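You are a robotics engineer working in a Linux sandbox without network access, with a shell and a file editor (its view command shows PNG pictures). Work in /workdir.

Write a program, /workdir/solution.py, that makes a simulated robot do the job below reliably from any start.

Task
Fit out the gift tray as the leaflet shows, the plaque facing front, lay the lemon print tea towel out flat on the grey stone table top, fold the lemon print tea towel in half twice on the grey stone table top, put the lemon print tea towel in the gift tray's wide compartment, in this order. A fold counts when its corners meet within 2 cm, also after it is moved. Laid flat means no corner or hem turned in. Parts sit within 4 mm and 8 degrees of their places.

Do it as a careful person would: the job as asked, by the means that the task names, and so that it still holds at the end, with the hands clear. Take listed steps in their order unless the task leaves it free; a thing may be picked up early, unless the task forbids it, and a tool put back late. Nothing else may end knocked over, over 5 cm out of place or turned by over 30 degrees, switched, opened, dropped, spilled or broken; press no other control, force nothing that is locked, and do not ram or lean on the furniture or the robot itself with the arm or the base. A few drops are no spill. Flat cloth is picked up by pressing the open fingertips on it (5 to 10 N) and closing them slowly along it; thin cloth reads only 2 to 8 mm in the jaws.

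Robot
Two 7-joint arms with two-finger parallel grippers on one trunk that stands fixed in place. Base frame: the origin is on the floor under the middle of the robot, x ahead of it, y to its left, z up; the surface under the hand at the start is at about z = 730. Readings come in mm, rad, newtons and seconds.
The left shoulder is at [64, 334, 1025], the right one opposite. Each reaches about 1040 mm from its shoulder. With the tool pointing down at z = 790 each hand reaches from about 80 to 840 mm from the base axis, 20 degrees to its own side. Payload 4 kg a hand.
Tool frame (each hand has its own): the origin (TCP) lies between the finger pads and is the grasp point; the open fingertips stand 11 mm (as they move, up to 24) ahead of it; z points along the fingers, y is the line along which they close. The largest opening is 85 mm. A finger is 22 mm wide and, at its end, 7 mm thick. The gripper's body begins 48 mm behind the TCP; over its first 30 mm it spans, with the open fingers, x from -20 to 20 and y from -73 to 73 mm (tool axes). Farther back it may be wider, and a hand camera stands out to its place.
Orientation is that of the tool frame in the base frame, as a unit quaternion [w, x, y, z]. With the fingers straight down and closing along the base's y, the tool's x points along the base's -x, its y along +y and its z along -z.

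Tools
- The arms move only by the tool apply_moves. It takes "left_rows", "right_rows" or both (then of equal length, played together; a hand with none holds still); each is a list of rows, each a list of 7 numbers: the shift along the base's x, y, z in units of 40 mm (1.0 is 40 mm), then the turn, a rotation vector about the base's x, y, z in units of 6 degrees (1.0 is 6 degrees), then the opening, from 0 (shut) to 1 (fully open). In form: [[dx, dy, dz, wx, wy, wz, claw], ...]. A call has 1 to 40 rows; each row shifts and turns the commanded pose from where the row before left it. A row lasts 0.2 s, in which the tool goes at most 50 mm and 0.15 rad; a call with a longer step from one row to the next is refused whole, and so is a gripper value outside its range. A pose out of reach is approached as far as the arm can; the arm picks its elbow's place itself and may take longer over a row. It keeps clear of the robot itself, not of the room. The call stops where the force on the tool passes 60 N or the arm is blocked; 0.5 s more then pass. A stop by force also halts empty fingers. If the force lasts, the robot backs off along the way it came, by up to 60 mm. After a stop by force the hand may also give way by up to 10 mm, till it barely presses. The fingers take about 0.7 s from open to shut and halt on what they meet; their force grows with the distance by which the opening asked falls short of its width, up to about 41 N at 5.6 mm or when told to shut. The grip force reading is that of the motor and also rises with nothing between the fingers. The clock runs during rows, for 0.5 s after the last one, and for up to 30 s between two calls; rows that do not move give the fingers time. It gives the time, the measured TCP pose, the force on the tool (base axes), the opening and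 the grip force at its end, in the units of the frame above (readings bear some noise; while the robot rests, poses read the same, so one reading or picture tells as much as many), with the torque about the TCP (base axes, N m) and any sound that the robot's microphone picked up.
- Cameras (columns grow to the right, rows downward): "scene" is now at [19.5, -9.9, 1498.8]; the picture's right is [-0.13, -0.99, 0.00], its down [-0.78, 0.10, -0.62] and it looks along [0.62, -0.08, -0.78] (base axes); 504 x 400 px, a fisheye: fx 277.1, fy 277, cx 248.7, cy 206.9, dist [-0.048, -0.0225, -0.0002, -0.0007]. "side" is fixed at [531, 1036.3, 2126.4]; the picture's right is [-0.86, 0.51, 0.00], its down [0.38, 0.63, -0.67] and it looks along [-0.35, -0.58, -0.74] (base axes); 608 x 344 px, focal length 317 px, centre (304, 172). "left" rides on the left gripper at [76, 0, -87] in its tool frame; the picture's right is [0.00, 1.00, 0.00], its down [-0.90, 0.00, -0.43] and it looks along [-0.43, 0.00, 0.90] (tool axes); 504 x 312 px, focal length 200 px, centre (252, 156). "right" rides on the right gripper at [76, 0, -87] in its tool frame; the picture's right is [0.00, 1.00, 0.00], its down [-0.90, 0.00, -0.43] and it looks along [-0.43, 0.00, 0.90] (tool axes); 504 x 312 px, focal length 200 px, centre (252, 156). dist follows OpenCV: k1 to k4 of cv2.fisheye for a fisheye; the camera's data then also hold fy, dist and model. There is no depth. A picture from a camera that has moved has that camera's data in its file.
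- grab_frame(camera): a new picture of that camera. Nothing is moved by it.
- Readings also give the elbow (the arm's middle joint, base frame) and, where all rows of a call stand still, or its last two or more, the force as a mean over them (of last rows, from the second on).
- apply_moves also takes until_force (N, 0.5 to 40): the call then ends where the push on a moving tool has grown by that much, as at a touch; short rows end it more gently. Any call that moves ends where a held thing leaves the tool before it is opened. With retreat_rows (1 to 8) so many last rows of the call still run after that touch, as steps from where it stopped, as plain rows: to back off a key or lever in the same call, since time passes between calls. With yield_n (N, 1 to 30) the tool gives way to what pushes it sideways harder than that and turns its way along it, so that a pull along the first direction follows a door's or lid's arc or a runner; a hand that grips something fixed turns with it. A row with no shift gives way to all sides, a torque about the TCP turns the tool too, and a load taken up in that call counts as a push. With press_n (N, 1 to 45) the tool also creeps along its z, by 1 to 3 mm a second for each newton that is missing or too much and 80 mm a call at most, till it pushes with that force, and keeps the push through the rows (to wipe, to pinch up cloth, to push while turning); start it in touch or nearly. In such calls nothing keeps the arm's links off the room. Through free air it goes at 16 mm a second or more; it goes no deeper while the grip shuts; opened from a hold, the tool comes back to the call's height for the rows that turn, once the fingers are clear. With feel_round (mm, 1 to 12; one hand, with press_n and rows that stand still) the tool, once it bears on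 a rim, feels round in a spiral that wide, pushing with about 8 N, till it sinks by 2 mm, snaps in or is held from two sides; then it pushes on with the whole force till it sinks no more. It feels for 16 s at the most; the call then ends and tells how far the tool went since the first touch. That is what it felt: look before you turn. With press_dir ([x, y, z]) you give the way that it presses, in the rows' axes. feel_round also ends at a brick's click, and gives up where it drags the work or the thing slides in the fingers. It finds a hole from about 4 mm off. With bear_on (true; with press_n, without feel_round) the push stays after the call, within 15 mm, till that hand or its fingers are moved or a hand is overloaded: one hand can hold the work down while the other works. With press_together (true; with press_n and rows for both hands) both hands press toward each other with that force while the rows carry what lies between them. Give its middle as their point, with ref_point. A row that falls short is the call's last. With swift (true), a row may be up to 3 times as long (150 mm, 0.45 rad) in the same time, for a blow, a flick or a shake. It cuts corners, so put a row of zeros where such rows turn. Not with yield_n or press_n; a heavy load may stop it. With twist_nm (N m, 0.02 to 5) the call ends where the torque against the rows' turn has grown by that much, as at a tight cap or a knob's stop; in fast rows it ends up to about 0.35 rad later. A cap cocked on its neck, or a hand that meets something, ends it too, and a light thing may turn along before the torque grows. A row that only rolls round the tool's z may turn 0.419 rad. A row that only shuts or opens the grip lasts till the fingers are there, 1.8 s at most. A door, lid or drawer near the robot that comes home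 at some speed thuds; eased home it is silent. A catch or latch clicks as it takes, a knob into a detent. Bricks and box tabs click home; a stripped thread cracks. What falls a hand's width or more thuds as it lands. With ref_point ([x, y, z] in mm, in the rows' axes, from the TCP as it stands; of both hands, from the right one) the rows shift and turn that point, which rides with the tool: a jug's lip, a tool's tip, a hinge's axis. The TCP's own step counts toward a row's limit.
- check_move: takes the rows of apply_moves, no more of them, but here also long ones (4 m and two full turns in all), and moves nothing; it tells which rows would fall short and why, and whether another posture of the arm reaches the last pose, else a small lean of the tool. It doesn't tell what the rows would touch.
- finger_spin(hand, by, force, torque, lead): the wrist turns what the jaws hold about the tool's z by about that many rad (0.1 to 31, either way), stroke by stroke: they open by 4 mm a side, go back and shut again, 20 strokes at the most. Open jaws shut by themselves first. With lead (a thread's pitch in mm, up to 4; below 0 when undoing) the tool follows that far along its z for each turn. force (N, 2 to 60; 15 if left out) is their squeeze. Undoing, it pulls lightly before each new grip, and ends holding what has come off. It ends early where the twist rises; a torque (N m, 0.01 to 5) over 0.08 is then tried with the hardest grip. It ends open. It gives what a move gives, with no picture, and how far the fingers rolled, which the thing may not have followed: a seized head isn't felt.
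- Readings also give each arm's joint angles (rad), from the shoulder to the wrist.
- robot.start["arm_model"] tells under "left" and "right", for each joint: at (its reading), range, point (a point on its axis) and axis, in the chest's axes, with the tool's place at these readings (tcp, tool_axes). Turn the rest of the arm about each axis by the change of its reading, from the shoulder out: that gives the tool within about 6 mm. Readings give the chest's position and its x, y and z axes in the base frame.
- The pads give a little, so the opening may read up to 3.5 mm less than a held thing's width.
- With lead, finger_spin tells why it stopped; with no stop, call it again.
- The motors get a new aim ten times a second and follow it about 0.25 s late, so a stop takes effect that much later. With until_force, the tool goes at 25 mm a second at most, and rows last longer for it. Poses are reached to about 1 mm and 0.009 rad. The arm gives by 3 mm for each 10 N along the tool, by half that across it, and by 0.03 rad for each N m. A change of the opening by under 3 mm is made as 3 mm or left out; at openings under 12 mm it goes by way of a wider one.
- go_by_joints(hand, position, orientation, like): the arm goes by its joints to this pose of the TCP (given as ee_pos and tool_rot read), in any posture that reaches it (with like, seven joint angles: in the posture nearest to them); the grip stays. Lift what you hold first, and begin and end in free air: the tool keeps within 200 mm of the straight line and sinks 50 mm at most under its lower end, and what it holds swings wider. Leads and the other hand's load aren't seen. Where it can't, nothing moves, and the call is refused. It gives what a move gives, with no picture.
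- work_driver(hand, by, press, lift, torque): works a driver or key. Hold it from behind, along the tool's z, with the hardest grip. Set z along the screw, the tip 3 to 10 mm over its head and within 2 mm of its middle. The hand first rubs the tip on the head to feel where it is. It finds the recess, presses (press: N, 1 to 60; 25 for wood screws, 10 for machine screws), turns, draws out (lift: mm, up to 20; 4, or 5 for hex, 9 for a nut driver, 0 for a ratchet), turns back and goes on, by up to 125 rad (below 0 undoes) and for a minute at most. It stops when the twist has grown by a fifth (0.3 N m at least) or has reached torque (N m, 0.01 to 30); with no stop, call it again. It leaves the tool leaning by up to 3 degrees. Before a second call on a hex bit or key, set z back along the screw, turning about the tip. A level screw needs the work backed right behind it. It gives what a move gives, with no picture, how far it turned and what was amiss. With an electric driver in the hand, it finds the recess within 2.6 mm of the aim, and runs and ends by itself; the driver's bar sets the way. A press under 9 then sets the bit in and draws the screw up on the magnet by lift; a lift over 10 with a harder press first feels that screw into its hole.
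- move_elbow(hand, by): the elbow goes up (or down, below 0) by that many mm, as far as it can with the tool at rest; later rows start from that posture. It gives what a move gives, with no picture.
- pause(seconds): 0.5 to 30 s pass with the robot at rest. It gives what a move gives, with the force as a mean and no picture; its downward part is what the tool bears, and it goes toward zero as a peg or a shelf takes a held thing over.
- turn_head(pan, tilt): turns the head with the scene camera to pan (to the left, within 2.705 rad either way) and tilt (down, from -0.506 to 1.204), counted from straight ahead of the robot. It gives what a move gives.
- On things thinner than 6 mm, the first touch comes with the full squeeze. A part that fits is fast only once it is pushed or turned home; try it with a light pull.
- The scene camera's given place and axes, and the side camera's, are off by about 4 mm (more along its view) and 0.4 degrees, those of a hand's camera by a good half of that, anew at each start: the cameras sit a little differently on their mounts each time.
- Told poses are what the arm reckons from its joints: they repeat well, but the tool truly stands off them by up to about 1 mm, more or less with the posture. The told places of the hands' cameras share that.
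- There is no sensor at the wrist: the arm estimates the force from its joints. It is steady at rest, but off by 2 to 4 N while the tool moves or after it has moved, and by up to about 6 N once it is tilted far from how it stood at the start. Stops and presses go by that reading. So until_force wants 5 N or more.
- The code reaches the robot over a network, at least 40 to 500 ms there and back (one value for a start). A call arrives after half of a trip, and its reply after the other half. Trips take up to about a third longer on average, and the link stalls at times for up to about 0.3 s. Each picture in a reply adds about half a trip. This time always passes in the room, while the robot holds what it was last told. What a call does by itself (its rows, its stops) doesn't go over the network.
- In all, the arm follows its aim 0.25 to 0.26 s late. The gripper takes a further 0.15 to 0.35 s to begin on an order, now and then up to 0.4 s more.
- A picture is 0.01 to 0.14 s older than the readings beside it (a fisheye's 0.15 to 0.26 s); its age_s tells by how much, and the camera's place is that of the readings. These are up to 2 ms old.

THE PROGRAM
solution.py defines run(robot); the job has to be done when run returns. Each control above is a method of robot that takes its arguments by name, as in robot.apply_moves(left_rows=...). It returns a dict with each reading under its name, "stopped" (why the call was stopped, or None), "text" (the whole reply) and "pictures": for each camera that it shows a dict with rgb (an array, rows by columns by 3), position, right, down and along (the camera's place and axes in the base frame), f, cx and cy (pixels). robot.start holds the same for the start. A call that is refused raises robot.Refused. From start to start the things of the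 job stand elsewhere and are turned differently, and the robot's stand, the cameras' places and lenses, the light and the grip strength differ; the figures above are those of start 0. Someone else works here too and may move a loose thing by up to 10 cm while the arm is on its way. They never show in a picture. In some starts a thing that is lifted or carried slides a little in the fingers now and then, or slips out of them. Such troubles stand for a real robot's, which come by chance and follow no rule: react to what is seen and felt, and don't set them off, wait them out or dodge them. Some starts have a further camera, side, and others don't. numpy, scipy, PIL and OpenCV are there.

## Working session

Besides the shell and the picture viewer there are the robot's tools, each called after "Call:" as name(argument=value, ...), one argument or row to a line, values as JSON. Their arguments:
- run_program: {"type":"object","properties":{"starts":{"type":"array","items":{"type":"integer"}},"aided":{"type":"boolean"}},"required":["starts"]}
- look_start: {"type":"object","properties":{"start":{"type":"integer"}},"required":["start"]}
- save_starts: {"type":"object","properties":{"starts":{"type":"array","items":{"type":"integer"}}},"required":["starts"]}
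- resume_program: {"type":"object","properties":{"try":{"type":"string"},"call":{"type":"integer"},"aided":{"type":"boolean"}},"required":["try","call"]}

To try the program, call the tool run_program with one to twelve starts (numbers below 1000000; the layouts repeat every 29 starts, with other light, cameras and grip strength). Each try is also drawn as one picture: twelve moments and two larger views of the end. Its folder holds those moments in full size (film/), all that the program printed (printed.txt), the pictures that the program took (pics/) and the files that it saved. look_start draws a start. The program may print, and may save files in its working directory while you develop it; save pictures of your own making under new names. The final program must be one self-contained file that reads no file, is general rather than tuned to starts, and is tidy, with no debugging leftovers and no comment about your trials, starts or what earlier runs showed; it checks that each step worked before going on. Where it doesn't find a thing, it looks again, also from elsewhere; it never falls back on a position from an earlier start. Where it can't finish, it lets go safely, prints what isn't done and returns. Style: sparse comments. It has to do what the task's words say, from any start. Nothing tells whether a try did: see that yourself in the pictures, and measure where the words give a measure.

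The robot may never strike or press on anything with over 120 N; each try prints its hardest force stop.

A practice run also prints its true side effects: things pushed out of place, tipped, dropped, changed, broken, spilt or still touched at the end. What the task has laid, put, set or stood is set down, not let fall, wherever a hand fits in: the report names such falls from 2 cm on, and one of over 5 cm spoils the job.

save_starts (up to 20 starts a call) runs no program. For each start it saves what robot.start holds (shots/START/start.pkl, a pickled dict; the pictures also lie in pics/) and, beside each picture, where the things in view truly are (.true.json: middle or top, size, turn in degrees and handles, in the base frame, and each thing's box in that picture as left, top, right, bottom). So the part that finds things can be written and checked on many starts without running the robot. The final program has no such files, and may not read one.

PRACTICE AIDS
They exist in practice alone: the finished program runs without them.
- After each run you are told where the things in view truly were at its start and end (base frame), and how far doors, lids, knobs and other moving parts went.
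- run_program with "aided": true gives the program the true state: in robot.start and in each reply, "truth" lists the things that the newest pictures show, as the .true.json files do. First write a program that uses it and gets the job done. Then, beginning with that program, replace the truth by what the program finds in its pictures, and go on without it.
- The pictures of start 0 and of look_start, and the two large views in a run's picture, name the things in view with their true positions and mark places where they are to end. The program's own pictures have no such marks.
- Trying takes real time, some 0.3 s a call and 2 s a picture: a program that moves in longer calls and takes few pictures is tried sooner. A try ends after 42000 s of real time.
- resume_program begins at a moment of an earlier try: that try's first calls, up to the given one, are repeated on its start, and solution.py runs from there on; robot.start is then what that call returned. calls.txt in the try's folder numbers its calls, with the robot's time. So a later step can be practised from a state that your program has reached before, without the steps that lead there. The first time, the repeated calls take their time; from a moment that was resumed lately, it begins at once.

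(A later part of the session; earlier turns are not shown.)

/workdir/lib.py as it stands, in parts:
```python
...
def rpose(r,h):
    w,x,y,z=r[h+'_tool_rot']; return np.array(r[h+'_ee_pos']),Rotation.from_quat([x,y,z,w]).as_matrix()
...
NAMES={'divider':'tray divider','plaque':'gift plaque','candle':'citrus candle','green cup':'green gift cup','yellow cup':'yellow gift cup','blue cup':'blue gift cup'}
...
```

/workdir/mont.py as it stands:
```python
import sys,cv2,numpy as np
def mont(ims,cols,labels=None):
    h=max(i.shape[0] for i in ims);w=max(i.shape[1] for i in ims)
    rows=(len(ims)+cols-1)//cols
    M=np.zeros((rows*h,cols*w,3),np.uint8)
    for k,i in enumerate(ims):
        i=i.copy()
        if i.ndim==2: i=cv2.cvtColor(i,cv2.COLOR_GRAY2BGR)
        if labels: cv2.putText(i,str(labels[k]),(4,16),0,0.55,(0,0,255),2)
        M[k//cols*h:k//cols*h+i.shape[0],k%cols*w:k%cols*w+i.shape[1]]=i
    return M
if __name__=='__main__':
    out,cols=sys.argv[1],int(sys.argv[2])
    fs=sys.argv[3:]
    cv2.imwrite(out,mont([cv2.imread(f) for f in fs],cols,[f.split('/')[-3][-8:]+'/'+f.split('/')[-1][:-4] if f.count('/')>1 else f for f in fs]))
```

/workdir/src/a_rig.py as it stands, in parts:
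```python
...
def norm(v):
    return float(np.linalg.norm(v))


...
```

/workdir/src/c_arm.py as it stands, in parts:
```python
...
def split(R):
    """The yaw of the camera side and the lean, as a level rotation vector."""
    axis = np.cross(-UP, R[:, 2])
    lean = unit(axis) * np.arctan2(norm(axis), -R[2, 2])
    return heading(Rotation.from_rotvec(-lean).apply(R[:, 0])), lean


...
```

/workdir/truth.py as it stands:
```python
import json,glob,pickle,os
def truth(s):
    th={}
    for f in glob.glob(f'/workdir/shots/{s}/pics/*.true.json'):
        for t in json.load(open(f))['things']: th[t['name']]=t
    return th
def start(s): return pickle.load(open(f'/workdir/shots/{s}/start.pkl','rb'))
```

```bash
cd /workdir && cat src/u_towel.py
```

```text
PINCH = 50.0
RIDGE = 19.0
DOWN = [0, 0, -1]
SIDE = {"left": 1, "right": -1}


def closing(opening):
    """Claw values that shut slowly; the last step is a long one, since the jaws leave out short ones."""
    return np.r_[opening, np.linspace(opening, 11, int(opening / 4.5)), 0, 0, 0] / JAW


def drape(start, end, hang):
    """(ahead, height, roll) for fingertips that draw what hangs under them over the table till it lies."""
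    drag = end - start - hang
    return [(start, hang + 50, 0), (start + 5, hang + 22, 0), (start + 0.8 * drag + 8, hang - 22, 0),
            (end - 0.5 * hang, 0.48 * hang, 0), (end - 40, 32, 0), (end - 12, 14, 0), (end, 5, 0)]


def sweep(end, flap):
    """The last of a drape with a flap ahead of the fingers: back while that comes down, then on till the cloth is taut."""
    return [(end - 0.35 * flap, flap + 14, 0), (end - 0.9 * flap - 10, 0.62 * flap, 0), (end - 1.5 * flap - 12, 8, 0),
            (end, 7, 0), (end + 8, 3, 0)]


class Lift:
    """Both hands go up from their pinches, swing round, and follow a path (ahead, height, roll) in a frame."""

    def __init__(self, tips, yaws, swing, place, path):
        self.tips, self.yaws, self.swing, self.place, self.path = tips, yaws, swing, place, path
        self.top = place.out([path[0][0], 0, path[0][1]])
        self.middle = (tips["left"] + tips["right"]) / 2

    def stops(self, span, centres):
        arms = {h: tip - self.middle if span is None else unit(tip - self.middle) * span / 2 for h, tip in self.tips.items()}
        return {h: [(centre + turn(UP, turned) @ arms[h], self.yaws[h] + turned,
                     np.radians(roll) * direction(self.place.yaw + 90 + turned - self.swing)) for centre, turned, roll in centres]
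                for h in HANDS}

    def rise(self, span=None, roll=0.0, shares=(0.05, 0.95, 1)):
        return self.stops(span, [(at(self.middle, self.middle[2] + t * (self.top - self.middle)[2]), 0, (1 - t) * roll) for t in shares])

    def onward(self, span=None):
        way = at(self.top - self.middle, 0)
        shares = np.sin(np.linspace(0, np.pi / 2, int(max(norm(way) / 19, abs(self.swing) / 4.5, 3)))) ** 2
        centres = [(self.top - (1 - t) * way, t * self.swing, 0) for t in shares]
        centres += [(self.place.out([ahead, 0, height]), self.swing, roll) for ahead, height, roll in self.path[:1] * 7 + self.path]
        return self.stops(span, centres)


class Clother(Slider):
    """Pinches, carries and lays down cloth."""

    def front(self, u, shift=0.0, low=60.0, high=345.0, yaw=0.0):
        """A place on the table in front of the robot, as far as these bounds along the table allow."""
        return self.table.inner([u, np.clip(self.table.into([460, 0, 0])[1] + shift, low, high), 0], yaw)

    @property
    def bed(self):
        return self.front(230)

    def wait(self, h):
        """Holds a hand up beside the bed, over the table."""
        spot = self.bed.out([60, SIDE[h] * 340, 300])
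        self.travel(h, *self.holding(h, spot, self.arm[h].azimuth(spot)), self.floor() + 200, JAW)

    def cloth_seen(self, h, target, distance, yaws, whole=True):
        """Looks at the towel from above; from further places too if the whole is wanted and some is not clear."""
        sheet = Sheet(self.table, (-40, -340), (620, 640), 1.5)
        allowed = (self.room(sheet.points + 2 * UP) > 0) | (self.table.into(sheet.points)[..., 0] < 1)
        pics, cloth = [], None
        for attempt in range(4):
            pics.append(unburnt(self.look(h, target, distance, yaws)))
            try:
                cloth = Cloth(sheet, *sheet.draw(pics, 3), allowed)
            except Trouble:
                target = self.bed.out([0, 220 * (-1) ** attempt, 0])
                continue
            rim = near(cloth.mask, 4) & (cloth.depth < 6)
            hidden = rim & (~cloth.seen | (sheet.glare(cloth.colour) > 1.17) & (attempt == 0))
            if hidden.sum() < 25 or not whole:
                break
            target = self.bed.into(sheet.points[blobs(hidden)[0]].mean(0))
            target = self.bed.out(np.clip(target, [-110, -220, 0], [210, 160, 0]))
        if cloth is None:
            raise Trouble("the towel is not found")
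        return cloth

    def view_bed(self, target=None, distance=440.0):
        p, R = self.aim["left"]
        if self.apart({"left": (at(p, max(p[2], self.floor() + 200)), R), "right": self.aim["right"]}) < 25:
            self.wait("right")
        self.wait("left")
        return self.cloth_seen("right", self.bed.origin if target is None else target, distance, self.bed.yaw + np.array([0, -15, 15]))

    def holding(self, h, tip, yaw, lean=(0, 0, 0), level=False):
        """The pose with the fingertips at a point; level keeps both tips equally high."""
        R = joined(yaw, lean)
        p, R = self.arm[h].eased(tip, R, TIP, R[:, 1] if level else None, 50 if level else 76)
        if not level and tip[2] < self.floor() + 12:
            even = self.holding(h, tip, yaw, R[:, 1] * (R[:, 1] @ lean), True)
            if self.arm[h].strain(*even) < 0.8 and even[1][2, 0] > -0.5:
                return even
        low = p[2] + TIP * R[2, 2] - 11 * abs(R[2, 0]) - 7 * abs(R[2, 1]) - self.floor()
        return p + max(0, -low) * UP, R

    def tip(self, h):
        p, R = self.aim[h]
        return p + TIP * R[:, 2]

    def yaw(self, h):
        return split(self.aim[h][1])[0]

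    def pinch_cost(self, h, tip, yaw, opening=PINCH, lean=(0, 0, 0)):
        p, R = self.holding(h, at(tip, self.floor()), yaw, lean, True)
        if R[2, 0] < -0.5:
            return np.inf, (p, R)
        return self.cost(h, p, R, opening, room=15) + 3 * (1 + R[2, 2]), (p, R)

    def approach(self, poses, opening, gap=20.0):
        for h, (p, R) in poses.items():
            self.travel(h, p + gap * UP, R, self.floor() + 130 * (norm(self.pos(h) - p) > 70), opening)

    def pinch(self, poses, opening):
        """Pinches the cloth under these poses."""
        self.approach(poses, opening, 28)
        for h, (p, _) in poses.items():
            self.touch(h, p - 14 * UP)
        self.play({h: [(at(p, self.aim[h][0][2]), R, claw) for claw in closing(opening)] for h, (p, R) in poses.items()},
                  press_n=8, press_dir=DOWN)

    def let_go(self, hands, opening=PINCH, stroke=None, rise=90.0):
        """Opens at the table and lifts clear. With a stroke, one finger stays and the other wipes the pinched ridge out that way."""
        if stroke is None:
            self.grip(hands, opening, rows=2)
        else:
            steps = list(zip((0, 0, 0, 0.33, 0.67, 1, 1, 1), (0, 0, 0, 0, 0.2, 0.5, 0.8, 1)))
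            self.play({h: [(self.aim[h][0] + slid * opening / 2 * stroke, self.aim[h][1], t * opening / JAW) for t, slid in steps]
                       for h in hands}, press_n=4, press_dir=DOWN)
        self.move({h: [(self.aim[h][0] + z * UP, None) for z in (15, rise)] for h in hands}, step=25)

    def paired(self, stops):
        """Poses for both hands at their stops, leant apart as far as is needed to keep the arms clear of each other."""
        sideways = 3 * ramp(stops[0][0][2] - self.floor(), 50, 150)
        axis, options = left_of(unit(unit(stops[0][0] - stops[1][0]) + [0, sideways, 0])), []
        for angle in np.radians(range(0, 28, 3)):
            poses = {h: self.holding(h, tip, yaw, lean + SIDE[h] * angle * axis) for h, (tip, yaw, lean) in zip(HANDS, stops)}
            options.append((self.apart(poses), poses))
            if options[-1][0] > 38:
                break
        return max(options, key=lambda option: option[0])[1]

    def posed(self, ways):
        if len(ways) == 1:
            return {h: [self.holding(h, *stop) for stop in way] for h, way in ways.items()}
        pairs = [self.paired(stops) for stops in zip(ways["left"], ways["right"])]
        return {h: [poses[h] for poses in pairs] for h in HANDS}

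    def carry(self, ways, step=30.0, **options):
        """Moves fingertips that hold cloth through lists of (point, yaw, lean)."""
        stopped = self.move(self.posed(ways), step=step, **options)
        if min(self.width(h) for h in ways) < 0.4:
            raise Slipped("the towel slips out of the fingers")
        if stopped and not options:
            raise Trouble("the arms do not get through with the towel: " + stopped)
        return stopped

    def way_cost(self, ways):
        """Counts strain, lack of room, and how far the hands have to lean otherwise than wanted, most of all near the table."""
        poses, cost = self.posed(ways), 0
        for h in HANDS:
            for (p, R), (tip, yaw, lean) in zip(poses[h], ways[h]):
                off = (1 - R[:, 2] @ joined(yaw, lean)[:, 2]) * (12 if tip[2] < self.floor() + 60 else 2)
                cost = max(cost, self.cost(h, p, R, 10, room=15 - 11 * bool(lean.any())) + off)
        gap = min(self.apart(dict(zip(HANDS, pair))) for pair in zip(*poses.values()))
        return cost + (np.inf if gap < 25 else max(0, 1 - gap / 60))

    def best_lift(self, pairs, lays, span=None):
        """The easiest way to lift by one of these pairs of points and to lay down by one of these (frame, path), with its cost.
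        A pair's first point comes to lie on the frame's left."""
        lifts, best = [], (np.inf, None)
        for pair, hands in product(pairs, (HANDS, HANDS[::-1])):
            tips, ridge = dict(zip(hands, pair)), heading(pair[0] - pair[1])
            for sides in ((0, 180), (180, 180), (0, 0), (180, 0)):
                yaws = dict(zip(hands, ridge + np.array(sides)))
                costs, poses = zip(*(self.pinch_cost(h, tips[h], yaws[h]) for h in HANDS))
                for rank, (place, path) in enumerate(lays if self.apart(dict(zip(HANDS, poses))) > 20 else []):
                    lift = Lift(tips, yaws, wrap(place.yaw + 90 - ridge), place, path)
                    ways = {h: way[:1] + way[::-4] for h, way in lift.onward(span).items()}
                    twist = max(abs(wrap(yaw - self.arm[h].azimuth(p))) for h in HANDS for p, yaw, _ in ways[h])
                    lifts.append((sum(costs) + rank / 20 + (twist / 140) ** 8 + abs(lift.swing) / 300, lift, ways))
        for cost, lift, ways in sorted(lifts, key=lambda option: option[0]):
            if cost < best[0]:
                best = min(best, (cost + self.way_cost(ways), lift), key=lambda option: option[0])
        return best

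    def pinch_both(self, lift, openings, least=1.5):
        """Pinches with both hands, and anew with one that holds too little."""
        hands = HANDS[::-1]
        for opening in openings:
            self.pinch({h: self.pinch_cost(h, lift.tips[h], lift.yaws[h])[1] for h in hands}, opening)
            hands = [h for h in hands if self.width(h) < least]
            if not hands:
                return
            self.let_go(hands, opening, rise=28)
        raise Trouble("the fingers get no hold on the towel")

    def put_down(self):
        """Sets down whatever cloth a hand still holds."""
        for h in HANDS:
            self.aim[h] = self.pose(h)
        low = [h for h in HANDS if self.tip(h)[2] < self.floor() + 45]
        if low:
            self.let_go(low)
        holding = [h for h in HANDS if 0.4 < self.width(h) < 20]
        if len(holding) == 1:
            self.wait(other(holding[0]))
        if holding:
            span = min(norm(self.tip("left") - self.tip("right")), 300) if len(holding) > 1 else 160
            spots = {h: self.bed.out([-30, SIDE[h] * span / 2, 30]) for h in holding}
            self.move(self.posed({h: [(at(spot, z), self.arm[h].azimuth(spot), np.zeros(3))
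                                      for z in (max(self.tip(h)[2], spot[2] + 150), spot[2])] for h, spot in spots.items()}), step=30)
            self.let_go(holding)


class Spreader(Clother):
    """Spreads the towel: hung from a line near one end, as on a clothesline, it is drawn over the table and laid down."""

    def has_room(self, place, behind, length, width):
        """Whether a cloth lies on the table there, with nothing in its way from this far behind its middle."""
        lying = self.table.into(place.out(grid_of((-length / 2, length / 2), (-width / 2, width / 2), (0,))))
        swept = place.out(grid_of(np.linspace(-behind, length / 2, 9), np.linspace(-width / 2, width / 2, 7), (2,)))
        return lying[:, 0].min() > 15 and lying[:, 1].max() < TABLE_HALF - 20 and self.room(swept, ("tray", "board", "leaflet")).min() > 12

    def lays(self, line):
        held = max(line.flap, 30)
        start, end = -line.length / 2 - 75, line.length / 2 - held
        path = drape(start, end, line.length - held - RIDGE)
        if line.flap:
            path = [stop for stop in path if stop[1] > line.flap + 10] + sweep(end, line.flap - RIDGE)
        yaws = (90, -90) if line.length == LONG else (0, 180)
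        places = [self.front(240 if yaw == 0 else 205, shift, yaw=yaw) for shift in (0, 50, -50, 100) for yaw in yaws]
        return [(place, path) for place in places if self.has_room(place, -start, line.length, line.width)][:6]

    def next_lay(self, cloth):
        """The best line that both hands reach and the lift by it, if there is one."""
        best = (np.inf, None)
        for line in sorted([*cloth.hem_lines(), *cloth.tip_lines(PINCH)], key=lambda line: line.cost)[:8]:
            if line.cost + 0.5 < best[0]:
                pairs = [line.ends] if line.flap else [line.ends, line.ends[::-1]]
                cost, lift = self.best_lift(pairs, self.lays(line), line.width - 2 * INSET)
                best = min(best, (line.cost + cost / 2, (line, lift)), key=lambda option: option[0])
        return best[1]

    def lay_anew(self, line, lift):
        self.pinch_both(lift, (PINCH, 58))
        self.carry(lift.rise(), 40)
        span, whole = norm(np.subtract(*line.ends)), line.width - 2 * INSET - 3
        if span < whole - 5:
            taut = self.carry(lift.rise(whole, shares=(1,)), 10, until_force=7)
            span = norm(self.tip("left") - self.tip("right")) - 5 * bool(taut)
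        self.carry(lift.onward(span))
        self.let_go(HANDS, PINCH, lift.place.R[:, 0] if line.flap else None)

    def loosen(self, cloth):
        """Hangs the towel from one hand and draws it out along the table."""
        options = []
        for nook, h, side in product(cloth.tips, HANDS, range(0, 360, 45)):
            yaw = heading(nook.inward) + side
            tip = cloth.room_for(nook.tip, direction(yaw + 90), PINCH)
            cost, pose = self.pinch_cost(h, tip, yaw)
            twist = wrap(yaw - self.arm[h].azimuth(tip))
            options.append((cost + norm(tip - nook.tip) / 30 + (twist / 90) ** 2 - 2 * nook.true, h, pose, tip, twist))
        cost, h, pose, tip, twist = min(options, key=lambda option: option[0])
        if cost == np.inf:
            raise Lost("the towel lies out of reach")
        self.wait(other(h))
        self.pinch({h: pose}, PINCH)
        place = self.front(190, yaw=90 * SIDE[h])
        stops = [tip + z * UP for z in (20, 200, 400)] + [place.out([ahead, 0, z]) for ahead, z, _ in drape(-230, 230, 400)]
        self.carry({h: [(p, self.arm[h].azimuth(p) + twist, np.zeros(3)) for p in stops]}, 40)
        self.let_go([h])

    def spread(self, tries=16):
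        best, idle = 0, 0
        for attempt in range(tries):
            cloth = self.view_bed()
            if cloth.lies_flat():
                return cloth
            share = cloth.area / (LONG * SHORT)
            best, idle = (share, 0) if share > min(best + 0.05, 0.8) else (best, idle + 1)
            try:
                lay = idle < 2 and self.next_lay(cloth)
                if lay:
                    self.lay_anew(*lay)
                else:
                    best = 0
                    self.loosen(cloth)
            except Lost:
                raise
            except Trouble:
                self.put_down()
        raise Lost("the towel does not come to lie flat")
```

```bash
cd /workdir && cat exp_tray.py exp_towel.py lib.py t8.py t24.py; ls; ls runs | tail -14; ls runs/034_start118
```

```text
def tdiff(g,part,pl):
    o=thing(g,NAMES[part.name])
    if pl is None or o is None: return None
    d=pl.into(o['centre']) if not part.round else np.array(o['centre'])-pl.origin
    return '%s%s'%(L(d),' tilt%d/%.0f'%(o['tilt'],pl.tilt) if o['tilt']>2 or pl.tilt>2 else '')
def tag(*t): LOG[-1][2]['tag']=tuple((x.origin,x.R) if isinstance(x,Place) else x for x in t)
class TrayDev:
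    def take_stock(s,pic,parts):
        LOG[-1][2]['mount']=s.mount; super().take_stock(pic,parts); bad=[p.name for p in parts if p not in s.places or thing(s,NAMES[p.name]) and norm(s.places[p].origin-thing(s,NAMES[p.name])['centre'])>5]
        if bad: P('stock',bad)
    def plan(s,part):
        c,f=super().plan(part); P(part.name,c.hand[0],'cost %.1f'%c.cost,PITCHES[c.pitch],'w%.0f'%c.across,'seat' if f else 'bench%.0f'%c.target.place.tilt,'c%d'%len(LOG)); return c,f
    def confirmed(s,pic,part,place,*a):
        tag('near',part.name,place); r=super().confirmed(pic,part,place,*a)
        if r is None: f,sc=s.fitted([pic],part,place); P('    unconfirmed %.2f'%sc,L(f.origin-place.origin),'true',tdiff(s,part,place))
        return r
    def sighted(s,c,o):
        r=super().sighted(c,o); P('    see',tdiff(s,c.part,r)); return r
    def insert(s,c):
        n=len(LOG); r=super().insert(c); P('    down',r,L(s.pos('right')[2]-c.end()[0][2]),[k for e in LOG[n:] for k in('press_n','feel_round') if k in e[1]]); return r
    def is_seated(s,part):
        r=super().is_seated(part); tag('after',part.name); o=thing(s,NAMES[part.name])
        P('    seated',r,*((L(plc(thing(s,'wooden gift')).into(o['centre'])-part.seat),o['tilt']) if o else ())); return r
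    def peer(s,part,place,eye):
        r=super().peer(part,place,eye); tag('peer',part.name,place,eye); P('    peer %.2f'%r[1],tdiff(s,part,r[0])); return r
    def advance(s,part):
        try: return super().advance(part)
        except Trouble as e: P('    TROUBLE',str(e)[4:],'c%d'%len(LOG),L(s.table.into(s.pos('right')),0),s.width('right')); raise
def tw(g): return thing(g,'towel')
def cor(g): return np.array(tw(g)['own_corners'])
T0=time.time()
def say(g,m):
    P('%s c=%d t=%.0f r=%.0f'%(m,len(LOG),g.now['time'],time.time()-T0),(g.table.into(cor(g))).round().astype(int).tolist(),tw(g)['lies_open'],g.width('left'),g.width('right'))
def show_cloth(c,extra=()):
    im=np.clip(c.colour*150,0,255).astype(np.uint8)[...,::-1].copy(); im[~c.seen]//=3
    ix=lambda p:tuple(int(v) for v in np.round(c.sheet.index(p)[::-1]))
    for p,h in zip(c.outline,c.hemmed):
        if not h: cv2.circle(im,ix(p),1,(255,0,255),-1)
    for n in c.tips: cv2.circle(im,ix(n.tip),7,(0,0,255) if n.true else (255,255,255),2)
    for p in extra: cv2.drawMarker(im,ix(np.array(p)),(0,0,0),cv2.MARKER_TILTED_CROSS,9,1)
    return im
def calls():
    return len(LOG)
class Dev(TrayDev,Folder):
    n=0; im=None
    def frame(s,c):
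        r=super().frame(c); f=lambda p:(p.origin.tolist(),p.yaw)
        if getattr(s,'towel',0): LOG[-1][2]['state']=dict(table=f(s.table),tray=f(s.tray),board=f(s.board),leaflet=f(s.leaflet),pack=s.pack and f(s.pack),mount=s.mount.tolist(),grey={k:v.tolist() for k,v in s.grey.items()})
        return r
    def save(s):
        k=int(np.clip(s.last.sheet.index(s.last.middle)[1]-204,0,s.im.shape[1]-407)); cv2.imwrite('cloth_%02d.png'%s.n,s.im[:400,k:k+407][::-1,::-1])
    def cloth_seen(s,*a,**k):
        c=super().cloth_seen(*a,**k); s.n+=1; s.last=c; s.im=show_cloth(c,cor(s)); s.save()
        q=c.corners; say(s,'S%d%s a=%.2f n=%d'%(s.n,a[0][0],c.area/LONG/SHORT,len(q))+(' %s %s hem=%.2f'%([round(norm(a.tip-b.tip)) for a,b in zip(q,q[1:]+q[:1])],[round(c.blunt(k)) for k in q],c.hemmed.mean()) if len(q)==4 else ''))
        return c
    def pinch(s,poses,*a,**k):
        for h,pose in poses.items() if s.im is not None else ():
            tip=pose[0]+TIP*pose[1][:,2]; ix=lambda p:tuple(int(v) for v in np.round(s.last.sheet.index(p)[::-1]))
            o=(a[0] if a else PINCH)/2+3
            for e in (o,-o): cv2.line(s.im,ix(tip+e*pose[1][:,1]-11*unit(at(pose[1][:,0],0))),ix(tip+e*pose[1][:,1]+11*unit(at(pose[1][:,0],0))),(255,0,0) if h=='left' else (0,0,0),3)
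            s.save()
        w=super().pinch(poses,*a,**k); P('   pinch',*['%s %s/%.0f'%(h,s.width(h),s.now[h+'_grasp_force']) for h in poses]); return w
    def slide(s,name,a,b,*k):
        n=len(LOG); tr=lambda:plc(thing(s,'wooden gift' if name=='tray' else 'cup board')); e0=err(a,tr()); r=super().slide(name,a,b,*k)
        P('   slid',name,'seen',e0,round(norm(a.origin-b.origin)),round(wrap(b.yaw-a.yaw)),'F',max(round(norm(e[2].get(h+'_contact_force',0))) for e in LOG[n:] for h in HANDS),'MISS'*(r is a)); return r
    def carry(s,ways,*a,**k):
        r=super().carry(ways,*a,**k)
        if k: P('   stretched',[s.width(h) for h in ways],'%.0f'%norm(s.tip('left')-s.tip('right')),'taut' if r else '')
        return r
    def lay_anew(s,line,lift):
        P('   lay flap %.0f cost %.1f span %.0f yaw %.0f swing %.0f'%(line.flap,line.cost,norm(np.subtract(*line.ends)),wrap(lift.place.yaw-s.table.yaw),lift.swing)); super().lay_anew(line,lift)
    def loosen(s,c): P('   loosen'); super().loosen(c)
    def put_down(s):
        import traceback; P('   put_down',traceback.format_exc().split('\n')[-2][11:]); super().put_down()
def gaps(g):
    c=cor(g); return sorted(round(norm(c[i]-c[j])) for i in range(4) for j in range(i))
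class Again:
    def __init__(s,robot):
        s.r=robot; s.start=dict(robot.start); s.start.update(robot.pause(seconds=0.5)); now=dict(s.start); s.start.update(STATE['start']); s.now=now
        s.start['pictures']={'scene':{'position':np.array([20,0,1499.])}}; s.start['truth']=robot.start.get('truth')
    def __getattr__(s,k): return getattr(s.r,k)
def resumed(robot,cls=Dev):
    r=Again(robot); g=cls(r); g.now.update(r.now); S=STATE
    g.set_table(Place(*S['table'])); g.set_tray(Place(*S['tray'])); g.set_board(Place(*S['board'])); g.leaflet=Place(*S['leaflet'])
    g.solids["leaflet"]=[easel(g.leaflet,(-215,-104,-50),(215,96,270),26)]; g.mount=np.array(S['mount'],float); g.grey={k:np.array(v) for k,v in S['grey'].items()}
    g.towel=1; g.pack=S.get('pack') and Place(*S['pack'])
    for p in PARTS: g.note(p,g.seat(p))
    return g
import glob,json,pickle,os,sys
exec(''.join(open(f).read() for f in sorted(glob.glob('/workdir/src/[a-y]_*.py'))))
from mont import mont
from truth import truth,start
def loadpic(f):
    p=json.load(open(f[:-4]+'.json'))
    p={k:(np.array(v,float) if isinstance(v,list) else v) for k,v in p.items()}
    p['rgb']=cv2.imread(f)[...,::-1].copy()
    return p
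def lastrun(k=-1): return sorted(glob.glob('/workdir/runs/*'),key=lambda f:int(os.path.basename(f).split('_')[0]))[k]
def ortho(pic,c,half,res,z):
    a=np.arange(-half,half,res)
    X,Y=np.meshgrid(c[0]-a,c[1]-a,indexing='ij')
    uv=project(pic,np.stack([X,Y,X*0+z],-1)).astype(np.float32)
    return cv2.remap(pic['rgb'],uv[...,0],uv[...,1],cv2.INTER_CUBIC)[...,::-1].copy()
def tbl(s):
    T=truth(s%29)['grey stone table top']; y=T['yaw']-90; return Place(at(T['top'],730)-400*direction(y),y)
def rpose(r,h):
    w,x,y,z=r[h+'_tool_rot']; return np.array(r[h+'_ee_pos']),Rotation.from_quat([x,y,z,w]).as_matrix()
class Still:
    def __init__(s,st): s.start=st
def replay(run,cls,s=None):
    """yields (g, camera, prepared picture, log entry) for each grab_frame of a run"""
    s=int(run.split('start')[1]) if s is None else s; g=cls(Still(start(s%29))); L=pickle.load(open(f'/workdir/runs/{run}/log.pkl','rb'))
    fs=[f for f in sorted(glob.glob(f'/workdir/runs/{run}/pics/*.png')) if not os.path.basename(f).startswith('000')]; k=0; out=[]
    for e in L:
        g.now.update(e[2])
        if e[0]=='grab_frame':
            if k<len(fs): out.append((e[1]['camera'],fs[k],dict(g.now),e))
            k+=1
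    return g,out
def prep(g,o): g.now=o[2]; return g.prepared(o[0],loadpic(o[1]))
def err(a,b): return np.r_[b.into(a.origin)[:2],wrap(a.yaw-b.yaw)].round(1).tolist() if a is not None else None
def plc(o): return Place(at(o['centre'],730),o['yaw'])
NAMES={'divider':'tray divider','plaque':'gift plaque','candle':'citrus candle','green cup':'green gift cup','yellow cup':'yellow gift cup','blue cup':'blue gift cup'}
def tagged(run,cls=None):
    """(g, tag, prepared picture getter, truth) for the right camera's pictures of an aided tray run"""
    s=int(run.split('start')[1]); g,F=replay(run,cls or Finder); g.set_table(tbl(s)); L=pickle.load(open(f'/workdir/runs/{run}/log.pkl','rb'))
    g.mount=next((e[2]['mount'] for e in L if 'mount' in e[2]),np.zeros(6)); T=dict(truth(s%29))
    for o in F:
        T.update({t['name']:t for t in o[3][2].get('truth',[])})
        if o[0]!='right': continue
        g.set_tray(plc(T['wooden gift tray'])); g.set_board(plc(T['cup board']))
        if 'right' not in g.grey: prep(g,o)
        yield g,o[3][2].get('tag',('',)),(lambda o=o:remounted(prep(g,o),g.mount)),dict(T)
from lib import *
import time
LF=pickle.load(open('leaflets.pkl','rb'))
def world(s,cls=Fitter):
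    g=cls(Still(start(s))); T=truth(s); g.set_table(tbl(s)); g.set_tray(plc(T['wooden gift tray'])); g.set_board(plc(T['cup board']))
    g.solids['leaflet']=[easel(plc(LF[s]) if s in LF else g.table.inner([600,-290,0],-90),(-215,-104,-50),(215,96,270),26)]
    for p in PARTS:
        o=T[NAMES[p.name]]; g.note(p,Place(o['centre'],o['yaw']-(90 if p is PLAQUE else 0),p.lying if o['tilt']>10 else 0))
    return g
if __name__=='__main__':
  for s in range(29):
    g=world(s); txt=[]; t0=time.time()
    for p in PARTS:
        t=''
        for k in range(4):
            try: c,f=g.plan(p)
            except Trouble: t+='NONE'; break
            t+='%s%.1f@%d%s%s>'%('L' if c.hand=='left' else '',c.cost,PITCHES[c.pitch],'W' if c.across==60 else '','ly' if c.target.place.tilt>1 else ''); g.note(p,c.target.place)
            if f: break
        g.note(p,g.seat(p)); txt.append(t[:-1] if t.count('>')>1 or c.cost>1 or 'NONE' in t else '.')
    print(s,' '.join(txt))
from t8 import *
import sys
run=sys.argv[1]; L=pickle.load(open(f'runs/{run}/log.pkl','rb')); T={}; name=sys.argv[2]
for i,e in enumerate(L,1):
    for t in e[2].get('truth') or []: T[t['name']]=t
    if int(sys.argv[3])<=i<=int(sys.argv[4]) and e[0]=='apply_moves' and any(t['name']==name for t in e[2]['truth']):
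        tr=plc(T['wooden gift tray']); o=T[name]; p,R=rpose(e[2],'right')
        print(i,'tray',T['wooden gift tray']['centre'][:2],T['wooden gift tray']['yaw'],'part',tr.into(o['centre']).round(1),round(wrap(o['yaw']-tr.yaw)),o['tilt'],'in hand',((o['centre']-p)@R).round(1))
base0.py
build.py
cl.py
cloths.py
cm.py
cp.py
cz.py
dev.py
ed.py
exp_head.py
exp_towel.py
exp_tray.py
fake.py
hv.py
iktest.py
jt.py
keep
last.py
leaflets.pkl
lg.py
lg2.py
lib.py
lt.py
mont.py
old
out.txt
pics
pv.py
runs
shots
show.py
sim
solution.py
src
src_bak014
src_bak021
start0
summ.py
summ.txt
sv.py
t1.py
t10.py
t11.py
t12.py
t13.py
t14.py
t15.py
t16.py
t17.py
t18.py
t19.py
t2.py
t20.py
t21.py
t22.py
t23.py
t24.py
t3.py
t4.py
t5.py
t6.py
t7.py
t8.py
t9.py
tc.py
tr.sh
truth.py
tv.py
v
x1.py
x2.py
x3.py
x4.py
x5.py
x6.py
x6h.py
x7.py
032_start66
033_start66
034_start116
034_start117
034_start118
034_start119
034_start120
034_start121
034_start122
034_start123
034_start124
034_start125
034_start126
034_start127
calls.txt
cloth_01.png
cloth_02.png
cloth_03.png
cloth_04.png
cloth_05.png
cloth_06.png
cloth_07.png
cloth_08.png
cloth_09.png
cloth_10.png
film
film.png
log.pkl
out.txt
pics
printed.txt
solution.py
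```

```bash
cd /workdir && ls runs | sed 's/_start.*//' | uniq -c | tr '\n' ' '; cat > t25.py <<'E'
from lib import *
n=0;out=[]
for f in sorted(glob.glob('runs/*/log.pkl')):
    run=f.split('/')[1]
    try: L=pickle.load(open(f,'rb'))
    except Exception: continue
    cur={}
    for i,e in enumerate(L,1):
        r=e[2]
        if 'right_ee_pos' not in r: continue
        p,R=rpose(r,'right'); held=r['right_grasp_force']>15
        for t in r.get('truth') or []:
            if t['name'] in NAMES.values():
                q=(np.array(t['centre'])-p)@R
                if t['name'] in cur and held: cur[t['name']].append((i,q,t['tilt'],r['right_gripper_width'],r.get('stopped'),R))
                elif held and norm(q)<45 and r['right_gripper_width']>0.5: cur[t['name']]=[(i,q,t['tilt'],r['right_gripper_width'],None,R)]
        if not held or 'left the tool' in (r.get('stopped') or ''):
            for k,v in cur.items():
                if len(v)>1:
                    n+=1
                    for a,b in zip(v,v[1:]):
                        d=b[1]-a[1]
                        if norm(d)>1.5: print(run,k,b[0],'tool',d.round(1),'world',(b[5]@d).round(0),'tilt',a[2],b[2],'w',a[3],b[3],(b[4] or '')[:30])
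            cur={}
print(n)
E
python3 t25.py | cut -c1-150 | tail -90
```

```text
      1 003       1 004       3 005       8 006       4 007       1 008      12 009      12 010      12 011      12 012       1 013      12 014      12 015       1 016       1 017       1 018       1 019       1 020       1 021      12 022      12 023       1 024       1 025       1 026       1 027       1 028       1 029       1 030       1 031       1 032       1 033      12 034 014_start12 tray divider 39 tool [-0.4 -0.5 -3. ] world [-1.  0.  3.] tilt 2 7 w 5.9 5.9 
014_start12 tray divider 59 tool [ 0.1  0.2 -1.8] world [ 0. -0.  2.] tilt 7 7 w 5.9 5.9 
014_start12 tray divider 60 tool [ 0.   0.  -1.9] world [ 0. -0.  2.] tilt 7 7 w 5.9 5.9 
014_start12 tray divider 82 tool [-0.5 -0.2 -1.6] world [-1.  0.  2.] tilt 7 7 w 5.9 5.9 
014_start12 tray divider 103 tool [-0.8  0.1 -1.4] world [-1. -0.  1.] tilt 7 7 w 5.9 5.9 
014_start18 gift plaque 54 tool [ 1.6 -1.3  0.4] world [ 1. -2.  0.] tilt 0 1 w 4.1 4.1 
014_start18 gift plaque 62 tool [-1.6 -0.3  0.1] world [-0. -2. -0.] tilt 0 0 w 4.1 4.1 
014_start21 tray divider 30 tool [ 2.5 -1.6  0.5] world [-1.  3. -1.] tilt 0 0 w 6.0 6.0 
014_start21 gift plaque 51 tool [-1.3 -1.9 -0.3] world [-1.  2.  1.] tilt 0 0 w 4.0 4.0 
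014_start21 citrus candle 85 tool [ 1.1 -1.6 -0.8] world [-1.  2.  1.] tilt 1 1 w 37.6 37.6 
014_start21 yellow gift cup 154 tool [-2.1 -1.5  0.2] world [-2.  2.  0.] tilt 0 1 w 40.4 40.4 
014_start21 blue gift cup 172 tool [-1.2 -3.  -5. ] world [-2.  2.  5.] tilt 1 4 w 39.6 39.2 
014_start24 tray divider 30 tool [ 0.1 -0.   5.9] world [ 0.  0. -6.] tilt 0 0 w 6.0 6.0 
014_start24 tray divider 35 tool [ 0.2  0.2 -3.6] world [ 0. -0.  4.] tilt 0 0 w 6.0 6.0 
014_start27 tray divider 53 tool [-0.4  0.3 -4.8] world [-0. -0.  5.] tilt 7 7 w 6.0 6.0 
014_start27 tray divider 54 tool [ 0.1  0.5 -3.5] world [ 0. -0.  3.] tilt 7 7 w 6.0 6.0 
014_start27 tray divider 66 tool [-0.5 -1.3  0.7] world [-1.  1. -1.] tilt 7 7 w 6.0 6.0 
014_start27 gift plaque 90 tool [-1.   0.7  3.8] world [-1. -0. -4.] tilt 0 3 w 4.0 4.0 
014_start27 gift plaque 99 tool [ 0.7 -0.4  1.3] world [-0.  1. -1.] tilt 0 0 w 4.0 4.0 
014_start27 gift plaque 101 tool [-0.9  0.4 -1.3] world [ 0. -1.  1.] tilt 0 0 w 4.0 4.0 
014_start28 gift plaque 57 tool [-1.5  0.6 -0.3] world [ 0. -2.  0.] tilt 0 2 w 4.1 4.1 stopped in row 25 (right hand)
014_start7 citrus candle 69 tool [-0.7  1.   0.9] world [-1. -1. -1.] tilt 0 0 w 38.8 38.8 
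015_start36 gift plaque 57 tool [-1.6 -0.2  0.6] world [-2.  0. -1.] tilt 0 0 w 3.8 3.8 
015_start36 citrus candle 80 tool [ 0.8 -0.6 -1.3] world [-0.  1.  1.] tilt 0 0 w 38.8 38.8 stopped in row 1 (right hand):
015_start41 tray divider 34 tool [ 0.2 -1.7 -0.1] world [-0.  2.  0.] tilt 0 0 w 6.0 6.0 
015_start41 citrus candle 88 tool [ 1.3 -0.2  0.7] world [-1. -1. -1.] tilt 0 2 w 38.7 38.7 
015_start41 green gift cup 110 tool [-1.  -0.8 -0.8] world [-0.  1.  1.] tilt 1 1 w 40.5 40.5 
015_start44 yellow gift cup 165 tool [-0.2  1.3  1. ] world [-1. -1. -1.] tilt 0 0 w 40.0 40.0 
015_start44 blue gift cup 185 tool [-0.2  1.4 -5.1] world [-1. -1.  5.] tilt 0 1 w 39.6 39.2 
015_start47 gift plaque 79 tool [-0.6 -0.5  7.7] world [-0. -1. -8.] tilt 0 0 w 4.0 4.0 
015_start47 green gift cup 144 tool [-5.9 -0.9 17.9] world [  5.  -2. -18.] tilt 79 62 w 39.7 40.0 
015_start47 green gift cup 146 tool [ 2.2  0.7 -3.5] world [ 1. -1.  4.] tilt 60 69 w 40.0 40.0 
015_start47 green gift cup 147 tool [ 1.2  0.3 -5.8] world [ 0. -0.  6.] tilt 69 83 w 40.0 39.7 stopped in row 1 (right hand):
015_start47 yellow gift cup 192 tool [ 2.1  0.6 -2.4] world [ 1. -1.  3.] tilt 0 3 w 39.7 39.2 
015_start48 green gift cup 99 tool [ 2.   0.7 -0.5] world [ 1. -0.  2.] tilt 79 6 w 40.3 40.3 
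015_start48 yellow gift cup 135 tool [ 0.8  0.1 -3.2] world [ 0. -1.  3.] tilt 0 0 w 39.7 39.0 
015_start48 blue gift cup 154 tool [ 0.8 -0.1 -7. ] world [ 1. -0.  7.] tilt 0 1 w 39.7 39.0 
015_start50 tray divider 46 tool [-0.2  0.1 -1.8] world [ 0. -0.  2.] tilt 0 0 w 6.1 6.1 
015_start57 gift plaque 62 tool [ 0.8 -1.2  0.6] world [-1.  0. -1.] tilt 29 1 w 4.0 4.0 
015_start57 gift plaque 76 tool [-1.2  1.  -0.4] world [-1.  1.  0.] tilt 0 0 w 4.0 4.0 
015_start57 gift plaque 119 tool [-1.3  0.5 -9. ] world [ 2. -1.  9.] tilt 0 0 w 37.2 37.2 stopped in row 5 (right hand):
022_start58 green gift cup 115 tool [-1.4  0.7 -0.3] world [0. 2. 0.] tilt 0 1 w 40.0 40.0 
022_start62 citrus candle 82 tool [ 1.4  0.3 -0.7] world [ 1. -0.  1.] tilt 0 8 w 37.2 37.2 
022_start65 gift plaque 59 tool [-1.9  0.2 -0. ] world [-2. -0.  0.] tilt 0 0 w 3.9 3.9 
022_start65 green gift cup 101 tool [ 1.2 -0.2  0.9] world [-1. -1.  0.] tilt 78 16 w 39.9 39.9 
022_start71 tray divider 37 tool [-1.5  0.5 -0.3] world [-2. -0.  0.] tilt 0 0 w 6.0 6.0 
022_start71 gift plaque 58 tool [ 81.8 -47.6  43.5] world [ 59.   2. -86.] tilt 0 179 w 3.9 0.0 stopped in row 22 (right hand)
022_start76 gift plaque 86 tool [-14.6  -9.8  81.6] world [-11.  14. -82.] tilt 0 1 w 4.0 0.0 stopped in row 4 (right hand):
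022_start80 citrus candle 98 tool [ 1.4  0.3 -6. ] world [ 0. -0.  6.] tilt 0 1 w 37.8 37.1 
022_start80 citrus candle 102 tool [ 1.   0.3 -3.2] world [ 0. -1.  3.] tilt 3 1 w 37.1 37.1 
022_start80 yellow gift cup 144 tool [ 0.1  0.1 -4.7] world [ 0. -0.  5.] tilt 0 0 w 39.7 39.0 
022_start80 blue gift cup 166 tool [-0.  -0.3 -3.3] world [-0.  0.  3.] tilt 0 0 w 40.3 39.7 
023_start101 tray divider 35 tool [ 0.7 -1.   4.6] world [ 1.  1. -5.] tilt 0 0 w 6.0 6.0 
023_start102 gift plaque 60 tool [-1.6  0.6  4.8] world [ 0. -2. -5.] tilt 0 1 w 3.9 3.9 
023_start102 citrus candle 85 tool [ 0.4  0.3 -4.5] world [ 0. -0.  5.] tilt 0 0 w 37.8 37.1 
023_start102 yellow gift cup 164 tool [-0.2  0.  -2.7] world [-0.  0.  3.] tilt 0 1 w 39.4 39.4 
023_start102 blue gift cup 188 tool [ 0.  -0.2 -4.6] world [0. 0. 5.] tilt 1 1 w 39.8 39.4 
023_start106 gift plaque 80 tool [12.5  0.8 20. ] world [  0.   1. -24.] tilt 0 1 w 3.8 3.8 
023_start106 gift plaque 83 tool [-0.9 -1.2 -1.8] world [-1.  0.  2.] tilt 1 1 w 3.8 3.8 
023_start106 yellow gift cup 186 tool [-0.2 -0.2 -2.5] world [0. 0. 2.] tilt 0 0 w 39.7 39.0 
023_start106 blue gift cup 207 tool [-0.1 -0.  -2.5] world [-0.  0.  3.] tilt 0 0 w 39.7 39.7 
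023_start108 tray divider 65 tool [-1.6  0.6 -1.1] world [ 0. -2.  1.] tilt 0 0 w 6.0 6.0 
023_start108 gift plaque 88 tool [ 1.4  0.6 -0.2] world [ 1. -1. -1.] tilt 0 0 w 4.0 4.0 
023_start108 citrus candle 112 tool [ 0.7 -0.2 -1.4] world [0. 0. 1.] tilt 3 4 w 37.2 37.2 
023_start111 tray divider 37 tool [ 5.5 -0.1 -3.3] world [5. 0. 3.] tilt 0 8 w 5.9 5.9 stopped in row 17 (right hand)
023_start111 tray divider 38 tool [ 0.1 -0.4 -2. ] world [0. 0. 2.] tilt 8 8 w 5.9 5.9 
023_start111 tray divider 54 tool [ 1.9  6.7 98.5] world [  2.  -7. -98.] tilt 8 91 w 5.9 0.0 stopped in row 9 (right hand):
023_start89 tray divider 37 tool [ 0.1  0.1 -2.5] world [-0. -0.  2.] tilt 7 7 w 6.0 6.0 
023_start92 tray divider 35 tool [-0.2  0.3  4.7] world [-0. -0. -5.] tilt 0 0 w 6.0 6.0 
023_start92 tray divider 42 tool [ 0.3 -0.   5.2] world [ 0.  0. -5.] tilt 0 0 w 6.0 6.0 
023_start96 gift plaque 68 tool [2.7 0.6 5.7] world [ 0.  1. -6.] tilt 0 0 w 60.0 60.0 
023_start96 blue gift cup 216 tool [-0.5 -0.8 -5. ] world [1. 0. 5.] tilt 1 1 w 39.6 39.2 
023_start97 yellow gift cup 172 tool [-0.8 -0.8  9.7] world [ -1.   1. -10.] tilt 0 0 w 39.2 39.6 
023_start97 yellow gift cup 173 tool [ 0.8  0.4 -5.3] world [-0. -1.  5.] tilt 0 0 w 39.6 39.6 
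023_start97 blue gift cup 201 tool [-0.5 -0.4 -3.5] world [-1. -0.  4.] tilt 1 11 w 39.6 39.6 
034_start116 green gift cup 109 tool [ 1.3  1.2 -0.2] world [ 2. -0. -1.] tilt 79 1 w 40.3 40.3 
034_start117 yellow gift cup 172 tool [-1.6  0.1  0.6] world [-1.  1. -1.] tilt 0 6 w 40.3 40.3 
034_start120 gift plaque 68 tool [-0.   1.7  0.5] world [-2. -0. -1.] tilt 1 0 w 3.8 3.8 
034_start120 citrus candle 90 tool [-1.7  0.2 -0.6] world [-2.  1. -0.] tilt 0 0 w 37.1 37.1 
034_start120 green gift cup 115 tool [-0.6  1.3 -0.2] world [-1. -0.  0.] tilt 0 0 w 40.2 40.2 
034_start120 blue gift cup 169 tool [-1.5 -0.4  1.6] world [-2. -1. -1.] tilt 0 1 w 40.2 40.2 
034_start122 tray divider 43 tool [-0.4 -0.5  2.8] world [-0.  0. -3.] tilt 0 0 w 5.9 5.9 
034_start123 gift plaque 86 tool [ 0.9 -1.2  4.9] world [-1.  1. -5.] tilt 0 0 w 38.0 38.0 
034_start123 gift plaque 88 tool [  1.   -1.  -17.1] world [-1.  1. 17.] tilt 0 1 w 38.0 38.0 
034_start124 tray divider 78 tool [-0.3 -0.1 -1.6] world [-0.  0.  2.] tilt 0 6 w 5.9 5.9 stopped in row 17 (right hand)
034_start124 gift plaque 100 tool [ 2.1 -4.9 95. ] world [ 33.  32. -83.] tilt 1 90 w 3.9 0.0 stopped in row 4 (right hand):
034_start126 gift plaque 84 tool [-0.7 -1.1 -1.6] world [-1.  0.  2.] tilt 0 0 w 60.0 60.0 stopped in row 5 (right hand):
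034_start126 citrus candle 111 tool [ 0.4  1.1 -1.6] world [-1.  0.  2.] tilt 0 1 w 38.9 38.9 
034_start127 tray divider 30 tool [ 0.2 -0.3  5.9] world [ 1. -0. -6.] tilt 0 1 w 6.1 6.1 
336
```

```bash
cd /workdir && for s in 118 122 124 127; do echo == $s; sed '/DONE/q' runs/034_start$s/out.txt | cut -c1-130 | grep -v '^  !' | tail -32; done
```

```text
== 118
    see [-0.0, 1.6, 0.0]
    down True -0.4 ['press_n', 'feel_round']
    seated True [0.4, 0.7, 0.0] 0
plaque r cost 0.2 -20 w4 seat c45
    see [0.5, 0.1, 0.0]
    down True 0.0 []
    seated True [1.7, 0.3, 0.0] 0
candle r cost 0.0 10 w39 seat c69
    see [0.0, -0.2, 1.0]
    down True 0.1 []
    seated True [1.8, 0.0, 2.0] 0
stock ['green cup']
green cup r cost 0.0 0 w41 seat c91
    see [3.9, -0.7, 8.0]
    down True 2.0 []
    unconfirmed 0.31 [-1.7, -3.5, 0.0] true [3.2, 8.9, 1.0] tilt53/0
    seated False [-7.1, -3.4, 1.0] 53
    TROUBLE green cup does not sit right c109 [252.0, -372.0, 132.0] 85.2
    peer 0.51 [104.2, -462.7, 14.2] tilt53/149
    peer 0.48 [4.6, -6.9, 20.4] tilt53/87
    peer 0.44 [44.4, -559.8, 15.7] tilt53/79
    peer 0.46 [66.3, -402.8, 15.7] tilt53/79
    peer 0.43 [-16.0, -516.4, -12.3] tilt53/140
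    peer 0.55 [89.7, -399.4, 6.5] tilt53/115
    peer 0.43 [-17.9, -518.3, -29.7] tilt53/90
    peer 0.56 [-24.2, -439.9, -10.6] tilt53/144
    peer 0.53 [60.3, -549.2, 12.0] tilt53/175
    peer 0.37 [4.5, -496.3, -34.1] tilt53/114
    peer 0.59 [-33.6, -438.5, -13.3] tilt53/131
    peer 0.44 [-28.9, -506.9, 15.7] tilt53/79
TRAY FAILED the green cup is not to be seen
DONE t 498.4 real 871
== 122
    seated True [1.1, -1.4, 0.0] 0
plaque r cost 2.2 20 w4 bench0 c56
    see [0.0, -0.1, 0.0]
plaque r cost 0.0 0 w4 seat c72
    see [-0.4, 0.1, 0.0]
    down True -0.1 []
    seated True [2.5, -1.1, 0.0] 1
stock ['blue cup']
candle r cost 0.0 -10 w39 seat c102
    see [-1.3, -0.6, 1.0]
    down True -0.0 []
    seated True [1.7, 0.1, 2.0] 0
stock ['blue cup']
green cup r cost 0.0 10 w41 seat c131
    see [0.3, -0.1, 0.0]
    down True 0.1 []
    seated True [1.3, -1.4, 0.0] 0
yellow cup r cost 0.0 10 w41 seat c154
    see [-0.1, 0.6, 0.0]
    down True -0.2 []
    seated True [1.4, -0.9, 0.0] 0
stock ['blue cup']
blue cup r cost 9.6 -70 w41 bench79 c177
    unconfirmed 0.00 [-5.9, -3.1, 0.0] true [91.1, 322.8, 14.7] tilt0/79
    TROUBLE blue cup is not where it was c180 [-3.0, 22.0, 68.0] 62.4
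    peer 0.35 [3.3, 521.8, 14.7] tilt0/79
    peer 0.26 [79.8, 382.4, -61.6] tilt0/55
    peer 0.52 [-16.5, 514.4, 2.0] tilt0/87
    peer 0.53 [-185.2, 437.6, 20.9] tilt0/72
    peer 0.33 [-24.5, 513.9, 14.7] tilt0/79
TRAY FAILED the blue cup is not to be seen
DONE t 476.4 real 896
== 124
divider r cost 0.0 0 w6 seat c37
    see [-0.3, 2.0, 0.0]
    down False 14.6 ['press_n', 'feel_round']
    down False 13.8 ['press_n', 'feel_round']
divider r cost 0.0 0 w6 seat c63
    see [-0.3, -1.9, 0.0]
    down True -1.6 ['press_n', 'feel_round']
    seated True [1.3, 1.2, -0.0] 0
plaque r cost 2.9 -30 w4 bench0 c87
    see [-0.8, 0.1, 0.0]
    TROUBLE ing slips out of the fingers c100 [227.0, -382.0, 123.0] 0.0
    peer 0.16 [191.6, 695.9, 72.0] tilt90/21
    peer 0.84 [0.0, 0.2, -0.2] tilt90/90
    TROUBLE plaque cannot be reached c120 [233.0, -400.0, 114.0] 85.0
    peer 0.84 [0.0, 0.2, -0.2] tilt90/90
    TROUBLE plaque cannot be reached c130 [233.0, -400.0, 115.0] 85.0
    peer 0.84 [0.0, 0.0, -0.3] tilt90/90
    TROUBLE plaque cannot be reached c140 [232.0, -399.0, 115.0] 85.0
    peer 0.85 [0.0, 0.0, -0.4] tilt90/90
    TROUBLE plaque cannot be reached c150 [232.0, -399.0, 115.0] 85.0
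    peer 0.85 [0.0, 0.2, -0.3] tilt90/90
    TROUBLE plaque cannot be reached c160 [232.0, -399.0, 116.0] 85.0
    peer 0.84 [0.0, 0.0, -0.3] tilt90/90
    TROUBLE plaque cannot be reached c170 [232.0, -398.0, 116.0] 85.0
    peer 0.85 [0.0, 0.1, -0.3] tilt90/90
    TROUBLE plaque cannot be reached c180 [232.0, -398.0, 116.0] 85.0
    peer 0.84 [0.0, 0.0, -0.2] tilt90/90
    TROUBLE plaque cannot be reached c190 [232.0, -398.0, 116.0] 85.0
    peer 0.85 [0.0, 0.0, -0.2] tilt90/90
    TROUBLE plaque cannot be reached c200 [232.0, -397.0, 117.0] 85.0
TRAY FAILED the plaque is not in its place
DONE t 407.6 real 741
== 127
    down False 20.5 ['press_n', 'feel_round']
    down False 5.3 ['press_n', 'feel_round']
divider r cost 0.0 -10 w6 seat c49
    see [0.2, -2.8, 0.0]
    down False 41.0 ['press_n', 'feel_round']
    down True 0.9 []
    unconfirmed 0.92 [17.9, 11.7, 0.0] true [-24.5, 5.3, -5.0] tilt90/0
    seated False [-23.3, 5.2, -5.0] 90
    TROUBLE divider does not sit right c79 [234.0, -362.0, 131.0] 85.1
    peer 0.96 [-1.8, 0.2, 1.4] tilt90/87
    TROUBLE divider cannot be reached c88 [162.0, -418.0, 94.0] 85.1
    peer 0.77 [-224.4, 132.1, -155.7] tilt90/82
    peer 0.96 [-1.5, 0.4, 1.5] tilt90/85
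    TROUBLE divider cannot be reached c102 [162.0, -418.0, 94.0] 85.1
    peer 0.76 [-232.5, 127.1, -150.2] tilt90/85
    peer 0.96 [-1.0, 0.4, 1.4] tilt90/84
    TROUBLE divider cannot be reached c116 [162.0, -418.0, 94.0] 85.1
    peer 0.96 [-1.5, 0.6, 1.4] tilt90/86
    TROUBLE divider cannot be reached c124 [162.0, -419.0, 93.0] 85.1
    peer 0.74 [-69.5, 189.3, -259.9] tilt90/98
    peer 0.96 [-0.9, 0.4, 1.4] tilt90/83
    TROUBLE divider cannot be reached c138 [162.0, -419.0, 94.0] 85.1
    peer 0.96 [-0.5, 0.4, 1.5] tilt90/83
    TROUBLE divider cannot be reached c146 [163.0, -419.0, 92.0] 85.1
    peer 0.80 [-151.0, 256.5, -230.3] tilt90/85
divider r cost 7.5 50 w6 bench0 c154
    unconfirmed 0.82 [3.5, -55.4, 0.0] true [-151.0, 256.5, -230.3] tilt90/85
    TROUBLE divider is not where it was c156 [-119.0, -229.0, 196.0] 85.1
    peer 0.96 [-1.6, 1.0, 1.4] tilt90/85
    TROUBLE divider cannot be reached c166 [173.0, -457.0, 91.0] 85.1
TRAY FAILED the divider is not in its place
DONE t 397.1 real 734
```

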